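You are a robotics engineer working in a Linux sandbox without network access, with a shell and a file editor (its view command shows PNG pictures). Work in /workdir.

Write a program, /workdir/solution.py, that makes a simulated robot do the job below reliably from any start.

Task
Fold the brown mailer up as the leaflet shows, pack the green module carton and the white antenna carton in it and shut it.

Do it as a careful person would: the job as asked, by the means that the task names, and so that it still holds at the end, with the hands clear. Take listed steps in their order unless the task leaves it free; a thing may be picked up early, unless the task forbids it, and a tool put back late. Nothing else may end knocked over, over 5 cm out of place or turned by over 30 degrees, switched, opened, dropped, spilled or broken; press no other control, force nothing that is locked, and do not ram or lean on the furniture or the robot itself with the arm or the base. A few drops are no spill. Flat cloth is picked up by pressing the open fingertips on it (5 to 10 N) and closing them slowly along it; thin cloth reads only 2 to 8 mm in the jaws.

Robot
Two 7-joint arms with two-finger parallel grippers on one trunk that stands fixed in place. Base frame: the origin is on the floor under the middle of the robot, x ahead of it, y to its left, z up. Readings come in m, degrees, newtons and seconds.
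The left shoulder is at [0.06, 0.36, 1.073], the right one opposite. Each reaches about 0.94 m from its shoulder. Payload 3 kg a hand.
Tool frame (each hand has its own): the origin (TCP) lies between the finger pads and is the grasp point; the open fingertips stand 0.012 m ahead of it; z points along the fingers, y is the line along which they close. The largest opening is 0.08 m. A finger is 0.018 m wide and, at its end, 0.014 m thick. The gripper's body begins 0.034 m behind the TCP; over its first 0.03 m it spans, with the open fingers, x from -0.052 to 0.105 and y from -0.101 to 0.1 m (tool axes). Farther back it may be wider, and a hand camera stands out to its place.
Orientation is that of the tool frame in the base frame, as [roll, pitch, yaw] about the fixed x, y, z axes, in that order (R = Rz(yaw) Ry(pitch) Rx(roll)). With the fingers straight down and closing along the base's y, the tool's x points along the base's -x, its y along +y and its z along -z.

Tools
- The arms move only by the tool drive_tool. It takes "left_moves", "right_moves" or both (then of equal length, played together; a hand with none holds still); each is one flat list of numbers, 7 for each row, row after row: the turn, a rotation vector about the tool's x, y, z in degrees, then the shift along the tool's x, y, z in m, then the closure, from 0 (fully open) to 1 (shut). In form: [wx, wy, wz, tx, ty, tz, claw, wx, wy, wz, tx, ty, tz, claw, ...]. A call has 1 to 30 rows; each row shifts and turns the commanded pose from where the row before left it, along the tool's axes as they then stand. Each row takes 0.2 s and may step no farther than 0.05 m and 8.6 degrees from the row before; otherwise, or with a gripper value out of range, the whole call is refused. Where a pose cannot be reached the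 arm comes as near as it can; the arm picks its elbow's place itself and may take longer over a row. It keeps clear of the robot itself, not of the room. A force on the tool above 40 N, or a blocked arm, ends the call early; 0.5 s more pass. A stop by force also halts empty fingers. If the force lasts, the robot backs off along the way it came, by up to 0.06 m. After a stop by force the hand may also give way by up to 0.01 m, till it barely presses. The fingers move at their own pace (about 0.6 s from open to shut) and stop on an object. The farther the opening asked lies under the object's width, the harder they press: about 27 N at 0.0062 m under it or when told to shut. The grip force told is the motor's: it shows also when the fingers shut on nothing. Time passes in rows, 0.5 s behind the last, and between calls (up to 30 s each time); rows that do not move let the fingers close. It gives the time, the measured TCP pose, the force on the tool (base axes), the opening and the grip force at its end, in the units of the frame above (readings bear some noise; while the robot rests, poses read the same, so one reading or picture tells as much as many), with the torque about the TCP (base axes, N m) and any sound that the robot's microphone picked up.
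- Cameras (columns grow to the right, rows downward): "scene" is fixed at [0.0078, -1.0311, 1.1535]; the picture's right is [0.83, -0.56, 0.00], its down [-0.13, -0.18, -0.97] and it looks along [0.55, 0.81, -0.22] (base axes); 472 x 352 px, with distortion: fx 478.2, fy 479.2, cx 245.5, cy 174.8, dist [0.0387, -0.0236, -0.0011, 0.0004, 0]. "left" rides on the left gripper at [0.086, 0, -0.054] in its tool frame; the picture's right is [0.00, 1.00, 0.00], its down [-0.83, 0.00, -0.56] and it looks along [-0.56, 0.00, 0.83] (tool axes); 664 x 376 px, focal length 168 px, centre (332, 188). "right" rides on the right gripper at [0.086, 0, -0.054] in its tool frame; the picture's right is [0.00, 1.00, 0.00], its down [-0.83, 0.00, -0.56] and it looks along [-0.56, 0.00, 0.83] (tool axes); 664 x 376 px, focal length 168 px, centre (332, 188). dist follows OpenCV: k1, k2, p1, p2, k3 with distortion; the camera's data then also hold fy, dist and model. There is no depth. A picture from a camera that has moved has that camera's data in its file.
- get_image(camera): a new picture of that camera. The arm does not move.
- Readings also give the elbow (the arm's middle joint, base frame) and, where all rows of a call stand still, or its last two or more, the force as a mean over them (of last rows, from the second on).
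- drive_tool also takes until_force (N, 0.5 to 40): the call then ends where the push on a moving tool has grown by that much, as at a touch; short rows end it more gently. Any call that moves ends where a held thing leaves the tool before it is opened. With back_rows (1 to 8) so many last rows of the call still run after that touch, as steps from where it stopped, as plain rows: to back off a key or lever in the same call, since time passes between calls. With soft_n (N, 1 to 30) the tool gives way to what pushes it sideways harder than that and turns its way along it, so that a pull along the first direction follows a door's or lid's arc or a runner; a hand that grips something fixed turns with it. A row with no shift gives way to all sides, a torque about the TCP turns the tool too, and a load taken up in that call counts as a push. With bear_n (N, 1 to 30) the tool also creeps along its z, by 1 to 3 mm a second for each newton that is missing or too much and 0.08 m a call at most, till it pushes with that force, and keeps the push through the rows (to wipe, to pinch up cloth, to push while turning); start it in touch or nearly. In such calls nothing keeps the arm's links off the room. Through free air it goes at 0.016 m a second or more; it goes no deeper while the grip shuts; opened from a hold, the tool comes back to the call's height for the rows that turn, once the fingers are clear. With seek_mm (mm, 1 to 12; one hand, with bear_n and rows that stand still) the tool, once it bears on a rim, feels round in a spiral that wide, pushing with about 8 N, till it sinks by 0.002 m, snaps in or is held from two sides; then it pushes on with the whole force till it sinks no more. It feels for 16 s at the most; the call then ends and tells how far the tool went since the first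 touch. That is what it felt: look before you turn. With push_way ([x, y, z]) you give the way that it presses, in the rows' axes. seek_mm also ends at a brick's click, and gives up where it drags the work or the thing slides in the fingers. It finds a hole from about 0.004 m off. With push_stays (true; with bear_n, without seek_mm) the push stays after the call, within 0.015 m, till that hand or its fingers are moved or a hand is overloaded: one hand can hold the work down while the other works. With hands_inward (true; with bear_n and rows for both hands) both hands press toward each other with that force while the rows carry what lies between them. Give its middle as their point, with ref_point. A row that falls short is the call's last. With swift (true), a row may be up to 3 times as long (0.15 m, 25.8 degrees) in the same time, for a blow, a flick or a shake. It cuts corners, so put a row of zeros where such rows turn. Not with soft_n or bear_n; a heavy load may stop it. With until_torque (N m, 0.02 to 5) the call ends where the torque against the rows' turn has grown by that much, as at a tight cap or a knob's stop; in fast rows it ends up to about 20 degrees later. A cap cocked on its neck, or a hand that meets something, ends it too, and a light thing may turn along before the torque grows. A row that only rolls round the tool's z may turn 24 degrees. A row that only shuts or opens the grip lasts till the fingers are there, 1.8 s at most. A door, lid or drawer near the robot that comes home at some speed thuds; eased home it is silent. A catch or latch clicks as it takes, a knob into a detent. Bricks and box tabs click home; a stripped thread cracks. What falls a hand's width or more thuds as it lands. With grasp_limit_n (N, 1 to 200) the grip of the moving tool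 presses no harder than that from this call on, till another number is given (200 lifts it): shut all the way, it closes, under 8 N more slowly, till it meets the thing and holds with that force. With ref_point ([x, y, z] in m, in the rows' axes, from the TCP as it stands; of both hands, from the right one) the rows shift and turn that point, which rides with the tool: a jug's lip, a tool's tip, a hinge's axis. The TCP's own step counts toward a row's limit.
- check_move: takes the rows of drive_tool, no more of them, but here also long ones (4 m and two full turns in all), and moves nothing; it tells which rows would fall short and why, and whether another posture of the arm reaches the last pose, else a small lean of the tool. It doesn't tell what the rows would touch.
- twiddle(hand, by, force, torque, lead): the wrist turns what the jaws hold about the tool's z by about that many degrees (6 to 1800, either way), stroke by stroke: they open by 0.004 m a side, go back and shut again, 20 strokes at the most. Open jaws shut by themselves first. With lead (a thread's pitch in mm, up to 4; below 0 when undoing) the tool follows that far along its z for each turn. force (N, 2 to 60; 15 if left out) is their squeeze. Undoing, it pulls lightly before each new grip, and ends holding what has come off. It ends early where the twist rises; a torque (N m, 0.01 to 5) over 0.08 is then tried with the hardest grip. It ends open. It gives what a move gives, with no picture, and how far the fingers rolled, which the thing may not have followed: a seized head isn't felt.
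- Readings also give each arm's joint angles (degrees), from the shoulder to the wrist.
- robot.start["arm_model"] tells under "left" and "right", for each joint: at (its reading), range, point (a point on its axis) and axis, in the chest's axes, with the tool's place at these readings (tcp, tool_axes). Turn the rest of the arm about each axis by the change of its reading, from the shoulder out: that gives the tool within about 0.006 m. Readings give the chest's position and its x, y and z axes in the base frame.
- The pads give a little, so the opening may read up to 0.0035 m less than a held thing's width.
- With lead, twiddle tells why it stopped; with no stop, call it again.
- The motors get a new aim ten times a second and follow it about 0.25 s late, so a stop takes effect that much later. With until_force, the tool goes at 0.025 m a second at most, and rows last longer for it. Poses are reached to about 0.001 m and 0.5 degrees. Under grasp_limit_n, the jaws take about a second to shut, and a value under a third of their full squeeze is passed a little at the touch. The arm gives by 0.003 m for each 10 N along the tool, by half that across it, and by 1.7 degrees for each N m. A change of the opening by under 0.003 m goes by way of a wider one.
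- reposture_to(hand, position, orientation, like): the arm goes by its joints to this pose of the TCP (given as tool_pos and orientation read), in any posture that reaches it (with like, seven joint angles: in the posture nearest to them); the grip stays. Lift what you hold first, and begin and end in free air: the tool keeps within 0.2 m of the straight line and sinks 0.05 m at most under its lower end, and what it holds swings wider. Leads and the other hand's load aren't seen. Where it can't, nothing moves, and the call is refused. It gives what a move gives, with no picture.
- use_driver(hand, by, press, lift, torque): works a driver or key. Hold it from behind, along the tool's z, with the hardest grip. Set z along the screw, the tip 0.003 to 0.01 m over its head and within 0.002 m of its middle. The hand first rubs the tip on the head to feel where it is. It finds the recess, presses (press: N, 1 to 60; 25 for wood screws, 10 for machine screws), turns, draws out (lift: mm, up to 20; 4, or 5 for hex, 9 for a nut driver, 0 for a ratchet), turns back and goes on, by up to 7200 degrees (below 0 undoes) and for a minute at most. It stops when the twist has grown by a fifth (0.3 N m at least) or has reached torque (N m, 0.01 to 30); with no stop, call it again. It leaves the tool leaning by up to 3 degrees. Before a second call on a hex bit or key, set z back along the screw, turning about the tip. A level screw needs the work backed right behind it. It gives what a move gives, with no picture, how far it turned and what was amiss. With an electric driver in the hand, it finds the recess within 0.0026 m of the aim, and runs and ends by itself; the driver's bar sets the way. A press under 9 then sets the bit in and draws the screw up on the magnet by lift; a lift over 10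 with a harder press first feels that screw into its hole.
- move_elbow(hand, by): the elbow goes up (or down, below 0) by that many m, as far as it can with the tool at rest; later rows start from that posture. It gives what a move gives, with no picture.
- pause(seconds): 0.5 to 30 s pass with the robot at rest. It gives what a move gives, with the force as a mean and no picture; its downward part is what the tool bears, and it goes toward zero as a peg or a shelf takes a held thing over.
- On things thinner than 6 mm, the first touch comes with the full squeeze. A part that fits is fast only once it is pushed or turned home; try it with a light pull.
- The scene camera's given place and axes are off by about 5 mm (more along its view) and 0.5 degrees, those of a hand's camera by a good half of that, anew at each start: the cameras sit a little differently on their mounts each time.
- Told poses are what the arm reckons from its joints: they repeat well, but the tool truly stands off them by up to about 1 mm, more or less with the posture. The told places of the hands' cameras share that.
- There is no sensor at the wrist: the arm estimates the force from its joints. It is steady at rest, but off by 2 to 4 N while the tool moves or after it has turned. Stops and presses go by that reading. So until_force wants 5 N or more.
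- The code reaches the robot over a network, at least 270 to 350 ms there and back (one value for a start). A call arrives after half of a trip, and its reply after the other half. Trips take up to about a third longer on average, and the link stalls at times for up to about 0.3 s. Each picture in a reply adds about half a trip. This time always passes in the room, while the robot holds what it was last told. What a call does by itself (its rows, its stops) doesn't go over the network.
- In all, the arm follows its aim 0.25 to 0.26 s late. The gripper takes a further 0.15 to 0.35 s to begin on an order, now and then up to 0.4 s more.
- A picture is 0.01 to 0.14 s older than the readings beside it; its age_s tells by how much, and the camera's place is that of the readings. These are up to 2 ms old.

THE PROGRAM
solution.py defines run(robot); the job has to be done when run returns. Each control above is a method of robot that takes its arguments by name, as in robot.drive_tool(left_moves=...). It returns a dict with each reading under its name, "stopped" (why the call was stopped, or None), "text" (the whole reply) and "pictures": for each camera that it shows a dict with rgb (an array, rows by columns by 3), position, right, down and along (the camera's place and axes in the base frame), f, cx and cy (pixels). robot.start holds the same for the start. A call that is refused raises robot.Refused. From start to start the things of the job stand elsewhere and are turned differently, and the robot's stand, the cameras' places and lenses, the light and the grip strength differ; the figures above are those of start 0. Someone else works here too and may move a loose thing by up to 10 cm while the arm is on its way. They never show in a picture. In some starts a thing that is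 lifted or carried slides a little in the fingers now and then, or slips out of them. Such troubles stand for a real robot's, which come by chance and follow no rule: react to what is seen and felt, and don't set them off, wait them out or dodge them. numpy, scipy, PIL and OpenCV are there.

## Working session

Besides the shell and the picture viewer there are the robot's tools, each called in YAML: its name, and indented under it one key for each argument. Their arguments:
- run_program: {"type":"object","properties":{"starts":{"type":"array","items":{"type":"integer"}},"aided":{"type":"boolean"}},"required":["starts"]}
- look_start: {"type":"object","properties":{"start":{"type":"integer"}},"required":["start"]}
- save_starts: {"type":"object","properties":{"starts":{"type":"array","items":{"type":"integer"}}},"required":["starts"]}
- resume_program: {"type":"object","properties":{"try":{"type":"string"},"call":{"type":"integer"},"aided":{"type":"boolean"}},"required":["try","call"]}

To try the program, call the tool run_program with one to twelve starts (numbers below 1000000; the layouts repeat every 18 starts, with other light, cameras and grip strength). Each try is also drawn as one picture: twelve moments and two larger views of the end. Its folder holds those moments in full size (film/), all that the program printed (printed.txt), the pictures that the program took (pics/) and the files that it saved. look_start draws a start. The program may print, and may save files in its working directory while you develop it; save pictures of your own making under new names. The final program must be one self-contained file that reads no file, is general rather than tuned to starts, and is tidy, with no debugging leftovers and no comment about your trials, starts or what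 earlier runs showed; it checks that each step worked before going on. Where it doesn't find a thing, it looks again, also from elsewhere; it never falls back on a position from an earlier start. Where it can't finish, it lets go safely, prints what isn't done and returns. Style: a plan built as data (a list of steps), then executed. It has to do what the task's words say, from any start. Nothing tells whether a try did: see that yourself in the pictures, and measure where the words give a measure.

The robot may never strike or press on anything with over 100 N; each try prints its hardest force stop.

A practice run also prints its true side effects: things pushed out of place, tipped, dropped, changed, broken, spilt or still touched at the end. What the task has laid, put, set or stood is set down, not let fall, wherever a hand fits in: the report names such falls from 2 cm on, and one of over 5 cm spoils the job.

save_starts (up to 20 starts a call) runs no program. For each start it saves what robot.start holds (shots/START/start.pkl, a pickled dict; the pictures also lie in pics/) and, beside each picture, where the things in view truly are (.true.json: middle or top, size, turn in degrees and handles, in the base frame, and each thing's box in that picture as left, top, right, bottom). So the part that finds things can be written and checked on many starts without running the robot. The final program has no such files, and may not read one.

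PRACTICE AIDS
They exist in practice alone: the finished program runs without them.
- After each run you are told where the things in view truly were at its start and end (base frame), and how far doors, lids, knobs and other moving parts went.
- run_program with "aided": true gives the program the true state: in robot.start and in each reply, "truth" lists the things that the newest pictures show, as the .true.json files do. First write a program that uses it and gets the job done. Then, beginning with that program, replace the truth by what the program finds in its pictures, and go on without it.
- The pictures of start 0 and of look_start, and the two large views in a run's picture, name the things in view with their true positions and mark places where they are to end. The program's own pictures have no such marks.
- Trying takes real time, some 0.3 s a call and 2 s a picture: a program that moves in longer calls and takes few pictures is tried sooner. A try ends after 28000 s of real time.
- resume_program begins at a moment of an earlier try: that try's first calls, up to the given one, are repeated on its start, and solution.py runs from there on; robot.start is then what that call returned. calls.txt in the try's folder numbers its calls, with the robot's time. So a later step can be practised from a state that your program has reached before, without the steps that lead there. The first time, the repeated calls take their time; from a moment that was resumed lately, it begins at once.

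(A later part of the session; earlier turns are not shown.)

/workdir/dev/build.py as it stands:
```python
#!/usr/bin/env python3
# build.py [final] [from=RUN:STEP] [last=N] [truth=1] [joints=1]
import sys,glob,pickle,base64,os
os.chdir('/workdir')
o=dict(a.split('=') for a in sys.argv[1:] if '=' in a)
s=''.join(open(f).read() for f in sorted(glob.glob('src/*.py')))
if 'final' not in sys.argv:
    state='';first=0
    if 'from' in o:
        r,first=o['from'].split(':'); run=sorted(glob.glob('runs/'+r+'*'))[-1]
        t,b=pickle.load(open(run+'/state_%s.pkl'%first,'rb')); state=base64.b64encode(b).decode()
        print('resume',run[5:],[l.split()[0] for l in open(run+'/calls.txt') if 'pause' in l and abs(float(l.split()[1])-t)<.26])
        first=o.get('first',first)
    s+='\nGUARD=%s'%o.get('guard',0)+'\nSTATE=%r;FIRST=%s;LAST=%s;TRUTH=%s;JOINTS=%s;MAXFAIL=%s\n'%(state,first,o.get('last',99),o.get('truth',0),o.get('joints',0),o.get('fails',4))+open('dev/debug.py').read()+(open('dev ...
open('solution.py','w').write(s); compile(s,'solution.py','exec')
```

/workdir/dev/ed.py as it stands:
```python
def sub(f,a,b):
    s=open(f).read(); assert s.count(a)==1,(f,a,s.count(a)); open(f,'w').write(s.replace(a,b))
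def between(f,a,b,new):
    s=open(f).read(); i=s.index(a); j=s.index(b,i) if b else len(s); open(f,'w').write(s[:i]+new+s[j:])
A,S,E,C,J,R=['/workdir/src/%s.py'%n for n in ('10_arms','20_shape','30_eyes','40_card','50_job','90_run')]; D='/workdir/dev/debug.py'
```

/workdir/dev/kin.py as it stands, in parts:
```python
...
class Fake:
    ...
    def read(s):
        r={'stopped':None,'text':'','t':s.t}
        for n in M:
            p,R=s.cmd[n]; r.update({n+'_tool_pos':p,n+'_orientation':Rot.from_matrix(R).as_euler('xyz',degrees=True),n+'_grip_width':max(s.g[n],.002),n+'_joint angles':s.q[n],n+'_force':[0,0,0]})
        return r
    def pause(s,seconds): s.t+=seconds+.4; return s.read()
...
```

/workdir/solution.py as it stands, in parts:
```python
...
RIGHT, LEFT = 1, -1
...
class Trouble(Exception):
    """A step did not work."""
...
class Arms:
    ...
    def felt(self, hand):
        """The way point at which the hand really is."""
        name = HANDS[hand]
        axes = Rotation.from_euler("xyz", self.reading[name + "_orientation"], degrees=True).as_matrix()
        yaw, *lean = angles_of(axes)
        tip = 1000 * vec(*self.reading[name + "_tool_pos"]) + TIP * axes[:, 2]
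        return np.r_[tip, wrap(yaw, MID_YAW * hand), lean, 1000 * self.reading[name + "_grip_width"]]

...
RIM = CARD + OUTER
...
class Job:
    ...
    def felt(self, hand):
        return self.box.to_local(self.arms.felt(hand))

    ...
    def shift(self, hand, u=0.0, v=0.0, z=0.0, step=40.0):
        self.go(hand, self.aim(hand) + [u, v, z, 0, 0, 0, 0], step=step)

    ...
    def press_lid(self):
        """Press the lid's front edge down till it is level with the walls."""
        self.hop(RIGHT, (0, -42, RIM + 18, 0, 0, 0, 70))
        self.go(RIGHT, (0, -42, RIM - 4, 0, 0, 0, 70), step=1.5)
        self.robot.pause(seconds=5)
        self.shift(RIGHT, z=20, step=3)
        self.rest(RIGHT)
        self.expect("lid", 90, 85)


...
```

```bash
cd /workdir && grep -h "R -\?0 -42 62 " runs/07[0-9]_*/log.txt runs/08*/log.txt runs/09*/log.txt | cut -d' ' -f9- | cut -c1-60 | sort | uniq -c | sort -k2 | head -50
```

```text
      1 70 err [ 0.   0.2 15.5] | l=84 rlw=113 tf=95 stopped in row 
      1 70 err [ 0.2 -0.9  1.4] | l=90 tf=89
      1 70 err [ 0.5 -1.4  0.6] | l=91 tf=88
      1 70 err [-0.2 -0.2  1.2] | l=91 tf=89
      1 70 err [-0.3 -1.1  1.4] | l=90 tf=89
      1 70 err [-0.4  0.6  1.3] | l=90 tf=89
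      1 70 err [-0.7  0.3  1.7] | l=90 tf=89
      1 70 err [-0.7  0.3 21.2] | rlw=102 stopped in row 15 (right h
      1 70 err [-0.8 -0.7  1.5] | l=90 tf=89
      1 70 err [-0.9 -1.1  1.2] | l=91 tf=88
      1 70 err [-1.1  0.1  1.2] | l=91 tf=89
      1 70 err [0.3 0.2 1.5] | l=91 tf=89
      1 70 w70.7 | l=91 tf=89
      1 70 w71.0 | l=91 tf=89
     14 70 | l=91 tf=88
     19 70 | l=91 tf=89
      1 70 | l=92 rlw=133 tf=88
```

```bash
cd /workdir && python3 - <<'E'
exec(open('dev/ed.py').read())
sub(J,"""        self.robot.pause(seconds=5)
        self.shift(RIGHT, z=20, step=3)
""","""        self.robot.pause(seconds=5)
        if self.felt(RIGHT)[2] > RIM:
            raise Trouble("the lid stays above the walls")
        self.shift(RIGHT, z=20, step=3)
""")
E
python3 dev/build.py final; diff bak/final093.py solution.py; cp solution.py bak/final096.py; cp -r src bak/src096
```

```text
576a577,578
> # At this height the fingertips pass over the upright lid.
> ABOVE_LID = 270
718c720
<                 inside = self.bends["back"] > 60 and local[0] * hand < 180 and local[1] < 30
---
>                 inside = self.bends["back"] > 60 and np.all(mirrored(hand, local)[:3] < (180, 30, ABOVE_LID - 10))
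738a741,743
>                 # A half-shut lid springs up after the hand, which would drag it along sideways.
>                 if self.bends["tuck"] > 30 and abs(self.aim(hand)[0]) < 30:
>                     self.shift(hand, z=max(ABOVE_LID - self.aim(hand)[2], 0), step=12)
750c755
<                 up[2] = TABLE + 270
---
>                 up[2] = TABLE + ABOVE_LID
1376c1381
<         self.hop(RIGHT, cradling(*keys[0]), 270)
---
>         self.hop(RIGHT, cradling(*keys[0]), ABOVE_LID)
1388a1394,1395
>         if self.felt(RIGHT)[2] > RIM:
>             raise Trouble("the lid stays above the walls")
```

run_program:
  starts: [5028,5029,5030,5031,5032,5033,5034,5035,5036,5037,5038,5039]

```text
start 5028: the program ran to its end; ended at 1052 s after 469 calls; force stops 0; side effects: none; picture: runs/096_start5028/film.png
truly, at the start (base frame, m): brown mailer middle [0.65, -0.063, 0.741], turned 161.0 degrees; green module carton middle [0.745, 0.304, 0.749], turned 111.0 degrees; brown mailer inside top [0.648, -0.067, 0.743], turned 161.0 degrees; white antenna carton middle [0.713, -0.39, 0.749], turned 102.0 degrees; brown mailer lid middle [0.59, -0.238, 0.741], turned to 0.0 degrees (shut 90.0, open 0.0); brown mailer tuck flap middle [0.561, -0.321, 0.741], turned to -0.0 degrees (shut 90.0, open 0.0); brown mailer right lid wing middle [0.485, -0.203, 0.741], turned to 0.0 degrees (shut 90.0, open 0.0); brown mailer back wall middle [0.619, -0.151, 0.741], turned to -0.0 degrees (shut 90.0, open 0.0); brown mailer left lid wing middle [0.694, -0.275, 0.741], turned to 0.0 degrees (shut 90.0, open 0.0); brown mailer right back ear middle [0.504, -0.11, 0.741], turned to 0.0 degrees (shut 90.0, open 0.0); brown mailer left back ear middle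 [0.736, -0.19, 0.741], turned to 0.0 degrees (shut 90.0, open 0.0); brown mailer right outer wall middle [0.527, -0.021, 0.741], turned to 0.0 degrees (shut 90.0, open 0.0); brown mailer right front ear middle [0.564, 0.063, 0.741], turned to -0.0 degrees (shut 90.0, open 0.0); brown mailer left outer wall middle [0.773, -0.106, 0.741], turned to 0.0 degrees (shut 90.0, open 0.0); brown mailer right wall top middle [0.494, -0.01, 0.741], turned to 0.0 degrees (shut 90.0, open 0.0); brown mailer right inner wall middle [0.461, 0.001, 0.741], turned to 0.0 degrees (shut 90.0, open 0.0)
truly, at the end (base frame, m): brown mailer left wall top middle [0.468, 0.114, 0.805], turned to 90.0 degrees (shut 90.0, open 0.0); blue test plug middle [0.709, 0.405, 0.746], turned 90.0 degrees; brown mailer left outer wall middle [0.468, 0.118, 0.773], turned to 89.6 degrees (shut 90.0, open 0.0); brown mailer left inner wall middle [0.468, 0.111, 0.774], turned to 89.4 degrees (shut 90.0, open 0.0); blue test plug middle [0.709, 0.445, 0.746], turned 90.0 degrees; brown mailer right wall top middle [0.462, -0.076, 0.805], turned to 88.8 degrees (shut 90.0, open 0.0); grey test plug middle [0.709, 0.465, 0.746], turned 90.0 degrees; brown mailer right outer wall middle [0.462, -0.079, 0.773], turned to 89.6 degrees (shut 90.0, open 0.0); brown mailer right inner wall middle [0.462, -0.072, 0.774], turned to 90.6 degrees (shut 90.0, open 0.0); grey test plug middle [0.709, 0.505, 0.746], turned 90.0 degrees; black test plug middle [0.709, 0.525, 0.746], turned 90.0 degrees; brown mailer lid middle [0.465, 0.019, 0.802], turned to 91.1 degrees (shut 90.0, open 0.0); brown mailer back wall middle [0.526, 0.017, 0.773], turned to 91.1 degrees (shut 90.0, open 0.0); red test plug middle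 [0.709, -0.55, 0.746], turned 90.0 degrees; blue test lead middle [0.83, 0.425, 0.743]; black test plug middle [0.709, 0.565, 0.746], turned 90.0 degrees
truly, parts that move: brown mailer lid turns from 90 (shut) to 0 (open) degrees: 0 at the start, -1.1 to 91.1 on the way, 91.1 at the end; brown mailer tuck flap turns from 90 (shut) to 0 (open) degrees: -0 at the start, -1.1 to 115.6 on the way, 88.5 at the end; brown mailer right lid wing turns from 90 (shut) to 0 (open) degrees: 0 at the start, -1.5 to 172 on the way, 95.9 at the end; brown mailer back wall turns from 90 (shut) to 0 (open) degrees: -0 at the start, -0.5 to 151.2 on the way, 91.1 at the end; brown mailer left lid wing turns from 90 (shut) to 0 (open) degrees: 0 at the start, -1.5 to 172 on the way, 97.6 at the end; brown mailer right back ear turns from 90 (shut) to 0 (open) degrees: 0 at the start, -41 to 172 on the way, 89.6 at the end; brown mailer left back ear turns from 90 (shut) to 0 (open) degrees: 0 at the start, -41 to 171.9 on the way, 89.7 at the end; brown mailer right outer wall turns from 90 (shut) to 0 (open) degrees: 0 at the start, -0.1 to 90.4 on the way, 89.6 at the end
The mailer is folded, packed and shut.

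start 5029: the program ran to its end; ended at 1076 s after 477 calls; force stops 0; side effects: none; picture: runs/096_start5029/film.png
truly, at the start (base frame, m): brown mailer middle [0.639, -0.016, 0.741], turned 59.0 degrees; green module carton middle [0.729, 0.291, 0.749], turned 126.0 degrees; brown mailer inside top [0.635, -0.014, 0.743], turned 59.0 degrees; white antenna carton middle [0.777, -0.305, 0.749], turned -127.0 degrees; brown mailer left inner wall middle [0.537, -0.187, 0.741], turned to 0.0 degrees (shut 90.0, open 0.0); brown mailer left wall top middle [0.555, -0.158, 0.741], turned to 0.0 degrees (shut 90.0, open 0.0); brown mailer left front ear middle [0.655, -0.168, 0.741], turned to -0.0 degrees (shut 90.0, open 0.0); brown mailer left outer wall middle [0.573, -0.128, 0.741], turned to 0.0 degrees (shut 90.0, open 0.0); brown mailer right lid wing middle [0.535, 0.174, 0.741], turned to 0.0 degrees (shut 90.0, open 0.0); brown mailer right back ear middle [0.622, 0.136, 0.741], turned to 0.0 degrees (shut 90.0, open 0.0); brown mailer right wall top middle [0.722, 0.126, 0.741], turned to 0.0 degrees (shut 90.0, open 0.0); brown mailer right outer wall middle [0.705, 0.096, 0.741], turned to 0.0 degrees (shut 90.0, open 0.0); brown mailer lid middle [0.48, 0.078, 0.741], turned to 0.0 degrees (shut 90.0, open 0.0); brown mailer right inner wall middle [0.74, 0.156, 0.741], turned to 0.0 degrees (shut 90.0, open 0.0); brown mailer back wall middle [0.558, 0.032, 0.741], turned to -0.0 degrees (shut 90.0, open 0.0); brown mailer left back ear middle [0.497, -0.074, 0.741], turned to 0.0 degrees (shut 90.0, open 0.0)
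truly, at the end (base frame, m): brown mailer right wall top middle [0.468, -0.113, 0.805], turned to 89.0 degrees (shut 90.0, open 0.0); brown mailer right outer wall middle [0.468, -0.116, 0.773], turned to 89.6 degrees (shut 90.0, open 0.0); brown mailer right inner wall middle [0.468, -0.109, 0.774], turned to 90.4 degrees (shut 90.0, open 0.0); brown mailer left wall top middle [0.464, 0.077, 0.805], turned to 89.4 degrees (shut 90.0, open 0.0); brown mailer left outer wall middle [0.464, 0.081, 0.773], turned to 89.6 degrees (shut 90.0, open 0.0); brown mailer left inner wall middle [0.464, 0.073, 0.774], turned to 89.9 degrees (shut 90.0, open 0.0); black test plug middle [0.709, 0.525, 0.746], turned 90.0 degrees; brown mailer lid middle [0.467, -0.018, 0.802], turned to 91.2 degrees (shut 90.0, open 0.0); brown mailer back wall middle [0.527, -0.017, 0.773], turned to 91.0 degrees (shut 90.0, open 0.0); red test plug middle [0.709, -0.55, 0.746], turned 90.0 degrees; blue test lead middle [0.83, 0.425, 0.743]; black test plug middle [0.709, 0.565, 0.746], turned 90.0 degrees; brown mailer front wall middle [0.404, -0.019, 0.773], turned to 89.3 degrees (shut 90.0, open 0.0); brown test plug middle [0.709, 0.585, 0.746], turned 90.0 degrees; grey test lead middle [0.83, 0.485, 0.743]; brown test plug middle [0.709, 0.625, 0.746], turned 90.0 degrees
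truly, parts that move: brown mailer left inner wall turns from 90 (shut) to 0 (open) degrees: 0 at the start, 0 to 108.9 on the way, 89.9 at the end; brown mailer left wall top turns from 90 (shut) to 0 (open) degrees: 0 at the start, -0.6 to 99.3 on the way, 89.4 at the end; brown mailer left front ear turns from 90 (shut) to 0 (open) degrees: -0 at the start, -51.8 to 172 on the way, 89.5 at the end; brown mailer left outer wall turns from 90 (shut) to 0 (open) degrees: 0 at the start, -3.6 to 90.4 on the way, 89.6 at the end; brown mailer right lid wing turns from 90 (shut) to 0 (open) degrees: 0 at the start, -1.5 to 170.2 on the way, 97.7 at the end; brown mailer right back ear turns from 90 (shut) to 0 (open) degrees: 0 at the start, -43.1 to 172 on the way, 89.5 at the end; brown mailer right wall top turns from 90 (shut) to 0 (open) degrees: 0 at the start, -0.6 to 90 on the way, 89 at the end; brown mailer right outer wall turns from 90 (shut) to 0 (open) degrees: 0 at the start, -0.2 to 90.4 on the way, 89.6 at the end
Trouble in 'pack the green module carton': the green carton is not under the hand
The mailer is folded, packed and shut.

start 5030: the program ran to its end; ended at 1047 s after 467 calls; force stops 1, the hardest at 40 N; side effects: none; picture: runs/096_start5030/film.png
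truly, at the start (base frame, m): brown mailer middle [0.656, -0.016, 0.741], turned 48.0 degrees; green module carton middle [0.647, 0.475, 0.749], turned -102.0 degrees; brown mailer inside top [0.653, -0.014, 0.743], turned 48.0 degrees; white antenna carton middle [0.671, -0.29, 0.749], turned -129.0 degrees; brown mailer left wall top middle [0.546, -0.139, 0.741], turned to 0.0 degrees (shut 90.0, open 0.0); brown mailer left inner wall middle [0.524, -0.165, 0.741], turned to 0.0 degrees (shut 90.0, open 0.0); brown mailer left outer wall middle [0.57, -0.113, 0.741], turned to 0.0 degrees (shut 90.0, open 0.0); brown mailer right lid wing middle [0.592, 0.19, 0.741], turned to 0.0 degrees (shut 90.0, open 0.0); brown mailer left front ear middle [0.643, -0.169, 0.741], turned to -0.0 degrees (shut 90.0, open 0.0); brown mailer left back ear middle [0.506, -0.046, 0.741], turned to 0.0 degrees (shut 90.0, open 0.0); brown mailer tuck flap middle [0.454, 0.165, 0.741], turned to -0.0 degrees (shut 90.0, open 0.0); brown mailer right back ear middle [0.67, 0.136, 0.741], turned to 0.0 degrees (shut 90.0, open 0.0); brown mailer lid middle [0.519, 0.107, 0.741], turned to 0.0 degrees (shut 90.0, open 0.0); brown mailer front wall middle [0.726, -0.078, 0.741], turned to 0.0 degrees (shut 90.0, open 0.0); brown mailer back wall middle [0.587, 0.046, 0.741], turned to -0.0 degrees (shut 90.0, open 0.0); brown mailer left lid wing middle [0.445, 0.025, 0.741], turned to 0.0 degrees (shut 90.0, open 0.0)
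truly, at the end (base frame, m): red test plug middle [0.659, -0.4, 0.746], turned 90.0 degrees; brown mailer right wall top middle [0.472, -0.12, 0.805], turned to 88.5 degrees (shut 90.0, open 0.0); red test plug middle [0.659, -0.44, 0.746], turned 90.0 degrees; brown mailer right outer wall middle [0.472, -0.123, 0.773], turned to 89.6 degrees (shut 90.0, open 0.0); brown mailer left wall top middle [0.466, 0.071, 0.805], turned to 90.4 degrees (shut 90.0, open 0.0); brown mailer left outer wall middle [0.466, 0.074, 0.773], turned to 89.6 degrees (shut 90.0, open 0.0); brown mailer left inner wall middle [0.466, 0.067, 0.773], turned to 88.9 degrees (shut 90.0, open 0.0); red test lead middle [0.781, -0.42, 0.743]; brown mailer lid middle [0.469, -0.025, 0.802], turned to 90.9 degrees (shut 90.0, open 0.0); brown mailer back wall middle [0.53, -0.023, 0.773], turned to 91.2 degrees (shut 90.0, open 0.0); blue test plug middle [0.659, 0.555, 0.746], turned 90.0 degrees; yellow test lead middle [0.781, -0.48, 0.743]; brown mailer front wall middle [0.407, -0.026, 0.773], turned to 89.2 degrees (shut 90.0, open 0.0); blue test plug middle [0.659, 0.595, 0.746], turned 90.0 degrees; green test lead middle [0.781, -0.54, 0.743]; grey test plug middle [0.659, 0.615, 0.746], turned 90.0 degrees
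truly, parts that move: brown mailer left wall top turns from 90 (shut) to 0 (open) degrees: 0 at the start, -0.5 to 91.4 on the way, 90.4 at the end; brown mailer left inner wall turns from 90 (shut) to 0 (open) degrees: 0 at the start, 0 to 106.9 on the way, 88.9 at the end; brown mailer left outer wall turns from 90 (shut) to 0 (open) degrees: 0 at the start, -3.3 to 90.4 on the way, 89.6 at the end; brown mailer right lid wing turns from 90 (shut) to 0 (open) degrees: 0 at the start, -1.5 to 170.9 on the way, 98.6 at the end; brown mailer left front ear turns from 90 (shut) to 0 (open) degrees: -0 at the start, -48.1 to 172 on the way, 89.5 at the end; brown mailer left back ear turns from 90 (shut) to 0 (open) degrees: 0 at the start, -43.6 to 172 on the way, 89.6 at the end; brown mailer tuck flap turns from 90 (shut) to 0 (open) degrees: -0 at the start, -1.5 to 111.5 on the way, 88.7 at the end; brown mailer right back ear turns from 90 (shut) to 0 (open) degrees: 0 at the start, -43.6 to 172 on the way, 89.5 at the end
The mailer is folded, packed and shut.

start 5031: the program ran to its end; ended at 1302 s after 606 calls; force stops 7, the hardest at 40 N; side effects: none; picture: runs/096_start5031/film.png
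truly, at the start (base frame, m): brown mailer middle [0.63, -0.004, 0.741], turned 91.0 degrees; green module carton middle [0.492, 0.286, 0.749], turned -90.0 degrees; brown mailer inside top [0.626, -0.004, 0.743], turned 91.0 degrees; white antenna carton middle [0.707, -0.391, 0.749], turned 34.0 degrees; brown mailer left back ear middle [0.541, -0.129, 0.741], turned to 0.0 degrees (shut 90.0, open 0.0); brown mailer left lid wing middle [0.447, -0.119, 0.741], turned to 0.0 degrees (shut 90.0, open 0.0); brown mailer left inner wall middle [0.635, -0.203, 0.741], turned to 0.0 degrees (shut 90.0, open 0.0); brown mailer left wall top middle [0.634, -0.169, 0.741], turned to 0.0 degrees (shut 90.0, open 0.0); brown mailer left outer wall middle [0.633, -0.134, 0.741], turned to 0.0 degrees (shut 90.0, open 0.0); brown mailer right inner wall middle [0.625, 0.195, 0.741], turned to 0.0 degrees (shut 90.0, open 0.0); brown mailer right back ear middle [0.535, 0.116, 0.741], turned to 0.0 degrees (shut 90.0, open 0.0); brown mailer right wall top middle [0.626, 0.161, 0.741], turned to 0.0 degrees (shut 90.0, open 0.0); brown mailer right lid wing middle [0.442, 0.102, 0.741], turned to 0.0 degrees (shut 90.0, open 0.0); brown mailer right outer wall middle [0.627, 0.126, 0.741], turned to 0.0 degrees (shut 90.0, open 0.0); brown mailer back wall middle [0.537, -0.006, 0.741], turned to -0.0 degrees (shut 90.0, open 0.0); brown mailer lid middle [0.445, -0.009, 0.741], turned to 0.0 degrees (shut 90.0, open 0.0)
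truly, at the end (base frame, m): blue test plug middle [0.609, 0.405, 0.746], turned 90.0 degrees; blue test plug middle [0.609, 0.445, 0.746], turned 90.0 degrees; brown mailer left wall top middle [0.473, 0.109, 0.805], turned to 90.3 degrees (shut 90.0, open 0.0); grey test plug middle [0.609, 0.465, 0.746], turned 90.0 degrees; brown mailer left outer wall middle [0.473, 0.112, 0.773], turned to 89.6 degrees (shut 90.0, open 0.0); brown mailer left inner wall middle [0.472, 0.105, 0.773], turned to 89.0 degrees (shut 90.0, open 0.0); brown mailer right wall top middle [0.465, -0.081, 0.805], turned to 89.1 degrees (shut 90.0, open 0.0); grey test plug middle [0.609, 0.505, 0.746], turned 90.0 degrees; blue test lead middle [0.73, 0.425, 0.743]; brown mailer right outer wall middle [0.464, -0.084, 0.773], turned to 89.6 degrees (shut 90.0, open 0.0); black test plug middle [0.609, 0.525, 0.746], turned 90.0 degrees; grey test lead middle [0.73, 0.485, 0.743]; red test plug middle [0.609, -0.55, 0.746], turned 90.0 degrees; black test plug middle [0.609, 0.565, 0.746], turned 90.0 degrees; brown mailer lid middle [0.469, 0.014, 0.803], turned to 90.3 degrees (shut 90.0, open 0.0); brown mailer back wall middle [0.529, 0.011, 0.773], turned to 91.1 degrees (shut 90.0, open 0.0)
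truly, parts that move: brown mailer left back ear turns from 90 (shut) to 0 (open) degrees: 0 at the start, -40.8 to 172 on the way, 89.7 at the end; brown mailer left lid wing turns from 90 (shut) to 0 (open) degrees: 0 at the start, -1.5 to 170.1 on the way, 95.8 at the end; brown mailer left inner wall turns from 90 (shut) to 0 (open) degrees: 0 at the start, -0.1 to 109.3 on the way, 89 at the end; brown mailer left wall top turns from 90 (shut) to 0 (open) degrees: 0 at the start, -0.6 to 91.4 on the way, 90.3 at the end; brown mailer left outer wall turns from 90 (shut) to 0 (open) degrees: 0 at the start, -2.6 to 90.4 on the way, 89.6 at the end; brown mailer right inner wall turns from 90 (shut) to 0 (open) degrees: 0 at the start, 0 to 109.9 on the way, 90.2 at the end; brown mailer right back ear turns from 90 (shut) to 0 (open) degrees: 0 at the start, -40.8 to 172 on the way, 89.5 at the end; brown mailer right wall top turns from 90 (shut) to 0 (open) degrees: 0 at the start, -0.5 to 99 on the way, 89.1 at the end
Trouble in 'lay the blank square': the blank does not follow the fingers
The mailer is folded, packed and shut.

start 5032: the program ran to its end; ended at 1034 s after 477 calls; force stops 0; side effects: none; picture: runs/096_start5032/film.png
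truly, at the start (base frame, m): brown mailer middle [0.549, 0.049, 0.741], turned -82.0 degrees; green module carton middle [0.723, 0.378, 0.749], turned -56.0 degrees; brown mailer inside top [0.553, 0.049, 0.743], turned -82.0 degrees; white antenna carton middle [0.593, -0.333, 0.749], turned 87.0 degrees; brown mailer right inner wall middle [0.577, -0.149, 0.741], turned to 0.0 degrees (shut 90.0, open 0.0); brown mailer right wall top middle [0.572, -0.115, 0.741], turned to 0.0 degrees (shut 90.0, open 0.0); brown mailer right outer wall middle [0.567, -0.08, 0.741], turned to 0.0 degrees (shut 90.0, open 0.0); brown mailer right back ear middle [0.657, -0.06, 0.741], turned to 0.0 degrees (shut 90.0, open 0.0); brown mailer right lid wing middle [0.748, -0.035, 0.741], turned to 0.0 degrees (shut 90.0, open 0.0); brown mailer left inner wall middle [0.522, 0.246, 0.741], turned to 0.0 degrees (shut 90.0, open 0.0); brown mailer right front ear middle [0.475, -0.085, 0.741], turned to -0.0 degrees (shut 90.0, open 0.0); brown mailer left wall top middle [0.527, 0.212, 0.741], turned to 0.0 degrees (shut 90.0, open 0.0); brown mailer left outer wall middle [0.532, 0.178, 0.741], turned to 0.0 degrees (shut 90.0, open 0.0); red test plug middle [0.659, -0.5, 0.746], turned 90.0 degrees; brown mailer left front ear middle [0.442, 0.157, 0.741], turned to -0.0 degrees (shut 90.0, open 0.0); brown mailer left back ear middle [0.623, 0.183, 0.741], turned to 0.0 degrees (shut 90.0, open 0.0)
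truly, at the end (base frame, m): brown mailer left wall top middle [0.481, 0.099, 0.804], turned to 91.2 degrees (shut 90.0, open 0.0); blue test plug middle [0.659, 0.455, 0.746], turned 90.0 degrees; brown mailer right wall top middle [0.476, -0.091, 0.805], turned to 89.0 degrees (shut 90.0, open 0.0); brown mailer left outer wall middle [0.481, 0.103, 0.773], turned to 89.6 degrees (shut 90.0, open 0.0); brown mailer left inner wall middle [0.48, 0.096, 0.773], turned to 88.2 degrees (shut 90.0, open 0.0); brown mailer right outer wall middle [0.475, -0.094, 0.773], turned to 89.6 degrees (shut 90.0, open 0.0); brown mailer right inner wall middle [0.476, -0.087, 0.774], turned to 90.4 degrees (shut 90.0, open 0.0); blue test plug middle [0.659, 0.495, 0.746], turned 90.0 degrees; brown mailer right lid wing middle [0.476, -0.08, 0.779], turned to 98.0 degrees (shut 90.0, open 0.0); grey test plug middle [0.659, 0.515, 0.746], turned 90.0 degrees; grey test plug middle [0.659, 0.555, 0.746], turned 90.0 degrees; blue test lead middle [0.78, 0.475, 0.743]; brown mailer lid middle [0.478, 0.004, 0.802], turned to 91.0 degrees (shut 90.0, open 0.0); brown mailer back wall middle [0.539, 0.003, 0.773], turned to 91.2 degrees (shut 90.0, open 0.0); black test plug middle [0.659, 0.575, 0.746], turned 90.0 degrees; red test lead middle [0.781, -0.52, 0.743]
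truly, parts that move: brown mailer right inner wall turns from 90 (shut) to 0 (open) degrees: 0 at the start, -0.1 to 108 on the way, 90.4 at the end; brown mailer right wall top turns from 90 (shut) to 0 (open) degrees: 0 at the start, -0.5 to 98.9 on the way, 89 at the end; brown mailer right outer wall turns from 90 (shut) to 0 (open) degrees: 0 at the start, -0.2 to 90.4 on the way, 89.6 at the end; brown mailer right back ear turns from 90 (shut) to 0 (open) degrees: 0 at the start, -43.9 to 172 on the way, 89.5 at the end; brown mailer right lid wing turns from 90 (shut) to 0 (open) degrees: 0 at the start, -1.5 to 171.2 on the way, 98 at the end; brown mailer left inner wall turns from 90 (shut) to 0 (open) degrees: 0 at the start, 0 to 101.9 on the way, 88.2 at the end; brown mailer right front ear turns from 90 (shut) to 0 (open) degrees: -0 at the start, -46.8 to 172 on the way, 89.5 at the end; brown mailer left wall top turns from 90 (shut) to 0 (open) degrees: 0 at the start, -0.5 to 99 on the way, 91.2 at the end
Trouble in 'pack the green module carton': stopped in row 10 (left hand): the held thing left the tool; the commanded pose is now the measured one
The mailer is folded, packed and shut.

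start 5033: the program ran to its end; ended at 1089 s after 490 calls; force stops 0; side effects: none; picture: runs/096_start5033/film.png
truly, at the start (base frame, m): brown mailer middle [0.557, 0.126, 0.741], turned -152.0 degrees; green module carton middle [0.462, 0.331, 0.749], turned 138.0 degrees; brown mailer inside top [0.559, 0.122, 0.743], turned -152.0 degrees; white antenna carton middle [0.419, -0.148, 0.749], turned -172.0 degrees; brown mailer right back ear middle [0.491, -0.012, 0.741], turned to 0.0 degrees (shut 90.0, open 0.0); brown mailer right lid wing middle [0.546, -0.09, 0.741], turned to 0.0 degrees (shut 90.0, open 0.0); brown mailer right wall top middle [0.411, 0.049, 0.741], turned to 0.0 degrees (shut 90.0, open 0.0); brown mailer right outer wall middle [0.442, 0.065, 0.741], turned to 0.0 degrees (shut 90.0, open 0.0); brown mailer right inner wall middle [0.381, 0.033, 0.741], turned to 0.0 degrees (shut 90.0, open 0.0); brown mailer front wall middle [0.514, 0.208, 0.741], turned to 0.0 degrees (shut 90.0, open 0.0); brown mailer back wall middle [0.6, 0.043, 0.741], turned to -0.0 degrees (shut 90.0, open 0.0); brown mailer left front ear middle [0.623, 0.264, 0.741], turned to -0.0 degrees (shut 90.0, open 0.0); brown mailer lid middle [0.643, -0.037, 0.741], turned to 0.0 degrees (shut 90.0, open 0.0); brown mailer tuck flap middle [0.684, -0.115, 0.741], turned to -0.0 degrees (shut 90.0, open 0.0); brown mailer right front ear middle [0.406, 0.15, 0.741], turned to -0.0 degrees (shut 90.0, open 0.0); brown mailer left outer wall middle [0.672, 0.186, 0.741], turned to 0.0 degrees (shut 90.0, open 0.0)
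truly, at the end (base frame, m): brown mailer left wall top middle [0.474, 0.116, 0.805], turned to 89.8 degrees (shut 90.0, open 0.0); brown mailer left outer wall middle [0.474, 0.119, 0.773], turned to 89.6 degrees (shut 90.0, open 0.0); brown mailer left inner wall middle [0.474, 0.112, 0.774], turned to 89.6 degrees (shut 90.0, open 0.0); blue test plug middle [0.609, 0.505, 0.746], turned 90.0 degrees; brown mailer right wall top middle [0.468, -0.075, 0.805], turned to 89.4 degrees (shut 90.0, open 0.0); brown mailer right outer wall middle [0.468, -0.078, 0.773], turned to 89.6 degrees (shut 90.0, open 0.0); brown mailer right inner wall middle [0.468, -0.071, 0.774], turned to 89.9 degrees (shut 90.0, open 0.0); brown mailer right lid wing middle [0.469, -0.064, 0.779], turned to 96.5 degrees (shut 90.0, open 0.0); red test lead middle [0.731, -0.47, 0.743]; blue test plug middle [0.609, 0.545, 0.746], turned 90.0 degrees; grey test plug middle [0.609, 0.565, 0.746], turned 90.0 degrees; brown mailer lid middle [0.472, 0.02, 0.802], turned to 90.9 degrees (shut 90.0, open 0.0); brown mailer back wall middle [0.532, 0.018, 0.773], turned to 91.2 degrees (shut 90.0, open 0.0); blue test lead middle [0.73, 0.525, 0.743]; yellow test lead middle [0.731, -0.53, 0.743]; brown mailer front wall middle [0.409, 0.022, 0.773], turned to 89.1 degrees (shut 90.0, open 0.0)
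truly, parts that move: brown mailer right back ear turns from 90 (shut) to 0 (open) degrees: 0 at the start, -41 to 172 on the way, 89.5 at the end; brown mailer right lid wing turns from 90 (shut) to 0 (open) degrees: 0 at the start, -1.5 to 172 on the way, 96.5 at the end; brown mailer right wall top turns from 90 (shut) to 0 (open) degrees: 0 at the start, -0.5 to 99.2 on the way, 89.4 at the end; brown mailer right outer wall turns from 90 (shut) to 0 (open) degrees: 0 at the start, -0.1 to 90.4 on the way, 89.6 at the end; brown mailer right inner wall turns from 90 (shut) to 0 (open) degrees: 0 at the start, 0 to 109.2 on the way, 89.9 at the end; brown mailer front wall turns from 90 (shut) to 0 (open) degrees: 0 at the start, 0 to 152.6 on the way, 89.1 at the end; brown mailer back wall turns from 90 (shut) to 0 (open) degrees: -0 at the start, -0 to 151.1 on the way, 91.2 at the end; brown mailer left front ear turns from 90 (shut) to 0 (open) degrees: -0 at the start, -45.6 to 172 on the way, 90 at the end
The mailer is folded, packed and shut.

start 5034: the program ran to its end; ended at 775 s after 336 calls; force stops 1, the hardest at 40 N; side effects: none; picture: runs/096_start5034/film.png
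truly, at the start (base frame, m): brown mailer middle [0.55, -0.053, 0.741], turned 142.0 degrees; green module carton middle [0.515, 0.259, 0.749], turned 121.0 degrees; brown mailer inside top [0.548, -0.057, 0.743], turned 142.0 degrees; white antenna carton middle [0.465, -0.386, 0.749], turned -27.0 degrees; brown mailer left lid wing middle [0.523, -0.267, 0.741], turned to 0.0 degrees (shut 90.0, open 0.0); brown mailer tuck flap middle [0.382, -0.268, 0.741], turned to -0.0 degrees (shut 90.0, open 0.0); brown mailer lid middle [0.436, -0.199, 0.741], turned to 0.0 degrees (shut 90.0, open 0.0); brown mailer right front ear middle [0.511, 0.094, 0.741], turned to -0.0 degrees (shut 90.0, open 0.0); brown mailer left back ear middle [0.59, -0.201, 0.741], turned to 0.0 degrees (shut 90.0, open 0.0); brown mailer back wall middle [0.493, -0.127, 0.741], turned to -0.0 degrees (shut 90.0, open 0.0); brown mailer front wall middle [0.608, 0.019, 0.741], turned to 0.0 degrees (shut 90.0, open 0.0); brown mailer right outer wall middle [0.448, 0.027, 0.741], turned to 0.0 degrees (shut 90.0, open 0.0); brown mailer right wall top middle [0.421, 0.048, 0.741], turned to 0.0 degrees (shut 90.0, open 0.0); brown mailer right lid wing middle [0.349, -0.131, 0.741], turned to 0.0 degrees (shut 90.0, open 0.0); brown mailer right inner wall middle [0.394, 0.07, 0.741], turned to 0.0 degrees (shut 90.0, open 0.0); brown mailer left outer wall middle [0.652, -0.134, 0.741], turned to 0.0 degrees (shut 90.0, open 0.0)
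truly, at the end (base frame, m): brown mailer middle [0.471, 0.014, 0.742], turned -90.0 degrees; green module carton middle [0.56, 0.328, 0.749], turned 180.0 degrees; white antenna carton middle [0.464, -0.461, 0.749], turned 0.0 degrees; brown mailer left lid wing middle [0.577, 0.125, 0.857], turned to 0.4 degrees (shut 90.0, open 0.0); brown mailer right lid wing middle [0.579, -0.096, 0.857], turned to -1.1 degrees (shut 90.0, open 0.0); brown mailer left inner wall middle [0.47, 0.213, 0.742], turned to 0.2 degrees (shut 90.0, open 0.0); brown mailer right inner wall middle [0.472, -0.185, 0.741], turned to 0.5 degrees (shut 90.0, open 0.0); brown mailer left wall top middle [0.47, 0.179, 0.742], turned to -0.2 degrees (shut 90.0, open 0.0); brown mailer left back ear middle [0.517, 0.11, 0.78], turned to 89.4 degrees (shut 90.0, open 0.0); brown mailer right wall top middle [0.471, -0.151, 0.742], turned to -0.5 degrees (shut 90.0, open 0.0); brown mailer left outer wall middle [0.47, 0.144, 0.742], turned to 0.4 degrees (shut 90.0, open 0.0); brown mailer right back ear middle [0.518, -0.08, 0.78], turned to 90.4 degrees (shut 90.0, open 0.0); brown mailer right outer wall middle [0.471, -0.116, 0.742], turned to -0.0 degrees (shut 90.0, open 0.0); brown mailer left front ear middle [0.391, 0.134, 0.769], turned to -23.8 degrees (shut 90.0, open 0.0); brown mailer tuck flap middle [0.61, 0.015, 0.937], turned to 0.0 degrees (shut 90.0, open 0.0); brown mailer right front ear middle [0.43, -0.081, 0.777], turned to 90.5 degrees (shut 90.0, open 0.0)
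truly, parts that move: brown mailer left lid wing turns from 90 (shut) to 0 (open) degrees: 0 at the start, -1.5 to 0.5 on the way, 0.4 at the end; brown mailer tuck flap turns from 90 (shut) to 0 (open) degrees: -0 at the start, -0 to -0 on the way, 0 at the end; brown mailer lid turns from 90 (shut) to 0 (open) degrees: 0 at the start, 0 to 4.7 on the way, -0 at the end; brown mailer right front ear turns from 90 (shut) to 0 (open) degrees: -0 at the start, -46.5 to 172 on the way, 90.5 at the end; brown mailer left back ear turns from 90 (shut) to 0 (open) degrees: 0 at the start, -42.7 to 172 on the way, 89.4 at the end; brown mailer back wall turns from 90 (shut) to 0 (open) degrees: -0 at the start, -0 to 151.6 on the way, 68.5 at the end; brown mailer front wall turns from 90 (shut) to 0 (open) degrees: 0 at the start, 0 to 152.8 on the way, 77.9 at the end; brown mailer right outer wall turns from 90 (shut) to 0 (open) degrees: 0 at the start, -0.2 to 0.7 on the way, -0 at the end
Trouble in 'fold the left back ear': the mailer is not seen as it should be
Trouble in 'fold the left back ear': the mailer is not seen as it should be
Trouble in 'fold the left back ear': the mailer is not seen as it should be
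Trouble in 'fold the left back ear': the mailer is not seen as it should be
Trouble in 'fold the left back ear': the mailer is not seen as it should be
Not done: fold the left back ear; fold the left front ear; keep the room clear; lift the right side wall; set the back wall upright; lock the right side wall; lift the left side wall; lock the left side wall; pack the green module carton; pack the white antenna carton; fold the tuck flap; fold the right wing; fold the left wing; shut the lid; press the lid home

start 5035: the program ran to its end; ended at 559 s after 210 calls; force stops 2, the hardest at 40 N; side effects: none; picture: runs/096_start5035/film.png
truly, at the start (base frame, m): brown mailer middle [0.489, 0.06, 0.741], turned -98.0 degrees; green module carton middle [0.573, 0.392, 0.749], turned -149.0 degrees; brown mailer inside top [0.493, 0.059, 0.743], turned -98.0 degrees; white antenna carton middle [0.643, -0.159, 0.749], turned 165.0 degrees; brown mailer right back ear middle [0.563, -0.074, 0.741], turned to 0.0 degrees (shut 90.0, open 0.0); brown mailer right wall top middle [0.466, -0.103, 0.741], turned to 0.0 degrees (shut 90.0, open 0.0); brown mailer right outer wall middle [0.471, -0.069, 0.741], turned to 0.0 degrees (shut 90.0, open 0.0); brown mailer right inner wall middle [0.461, -0.137, 0.741], turned to 0.0 degrees (shut 90.0, open 0.0); brown mailer right lid wing middle [0.657, -0.076, 0.741], turned to 0.0 degrees (shut 90.0, open 0.0); brown mailer left inner wall middle [0.518, 0.257, 0.741], turned to 0.0 degrees (shut 90.0, open 0.0); brown mailer left wall top middle [0.513, 0.223, 0.741], turned to 0.0 degrees (shut 90.0, open 0.0); brown mailer back wall middle [0.582, 0.047, 0.741], turned to -0.0 degrees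 (shut 90.0, open 0.0); brown mailer left outer wall middle [0.508, 0.189, 0.741], turned to 0.0 degrees (shut 90.0, open 0.0); brown mailer left front ear middle [0.416, 0.194, 0.741], turned to -0.0 degrees (shut 90.0, open 0.0); brown mailer lid middle [0.672, 0.033, 0.741], turned to -0.0 degrees (shut 90.0, open 0.0); brown mailer right front ear middle [0.381, -0.048, 0.741], turned to -0.0 degrees (shut 90.0, open 0.0)
truly, at the end (base frame, m): brown mailer middle [0.487, 0.036, 0.742], turned -85.0 degrees; green module carton middle [0.573, 0.392, 0.749], turned -149.0 degrees; brown mailer inside top [0.491, 0.036, 0.743], turned -85.0 degrees; white antenna carton middle [0.649, -0.24, 0.749], turned -180.0 degrees; brown mailer left inner wall middle [0.471, 0.234, 0.742], turned to 0.5 degrees (shut 90.0, open 0.0); brown mailer left lid wing middle [0.653, 0.161, 0.791], turned to 0.2 degrees (shut 90.0, open 0.0); brown mailer left back ear middle [0.566, 0.165, 0.754], turned to -0.7 degrees (shut 90.0, open 0.0); brown mailer left wall top middle [0.474, 0.2, 0.742], turned to -0.5 degrees (shut 90.0, open 0.0); brown mailer right inner wall middle [0.504, -0.163, 0.742], turned to 0.1 degrees (shut 90.0, open 0.0); brown mailer left outer wall middle [0.477, 0.165, 0.742], turned to 0.0 degrees (shut 90.0, open 0.0); red test plug middle [0.659, -0.45, 0.746], turned 90.0 degrees; brown mailer right wall top middle [0.501, -0.128, 0.742], turned to 0.1 degrees (shut 90.0, open 0.0); brown mailer left front ear middle [0.395, 0.151, 0.763], turned to 0.3 degrees (shut 90.0, open 0.0); red test plug middle [0.659, -0.49, 0.746], turned 90.0 degrees; brown mailer right back ear middle [0.587, -0.079, 0.754], turned to 0.2 degrees (shut 90.0, open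 0.0); brown mailer right outer wall middle [0.498, -0.094, 0.742], turned to 0.0 degrees (shut 90.0, open 0.0)
truly, parts that move: brown mailer right back ear turns from 90 (shut) to 0 (open) degrees: 0 at the start, 0 to 0.3 on the way, 0.2 at the end; brown mailer right wall top turns from 90 (shut) to 0 (open) degrees: 0 at the start, 0 to 0.2 on the way, 0.1 at the end; brown mailer right outer wall turns from 90 (shut) to 0 (open) degrees: 0 at the start, -0.4 to 0.5 on the way, 0 at the end; brown mailer right inner wall turns from 90 (shut) to 0 (open) degrees: 0 at the start, 0 to 0.1 on the way, 0.1 at the end; brown mailer right lid wing turns from 90 (shut) to 0 (open) degrees: 0 at the start, 0 to 124 on the way, 67 at the end; brown mailer left inner wall turns from 90 (shut) to 0 (open) degrees: 0 at the start, 0 to 3.3 on the way, 0.5 at the end; brown mailer left wall top turns from 90 (shut) to 0 (open) degrees: 0 at the start, -0.5 to 3.3 on the way, -0.5 at the end; brown mailer back wall turns from 90 (shut) to 0 (open) degrees: -0 at the start, -0 to 96.1 on the way, 24 at the end
Trouble in 'fold the back wall': stopped in row 3 (left hand): the force on the tool passed its limit at 40 N (the readings are from after the stop); the commanded pose is now the measured one
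Trouble in 'fold the back wall': the panel stands at 23 degrees
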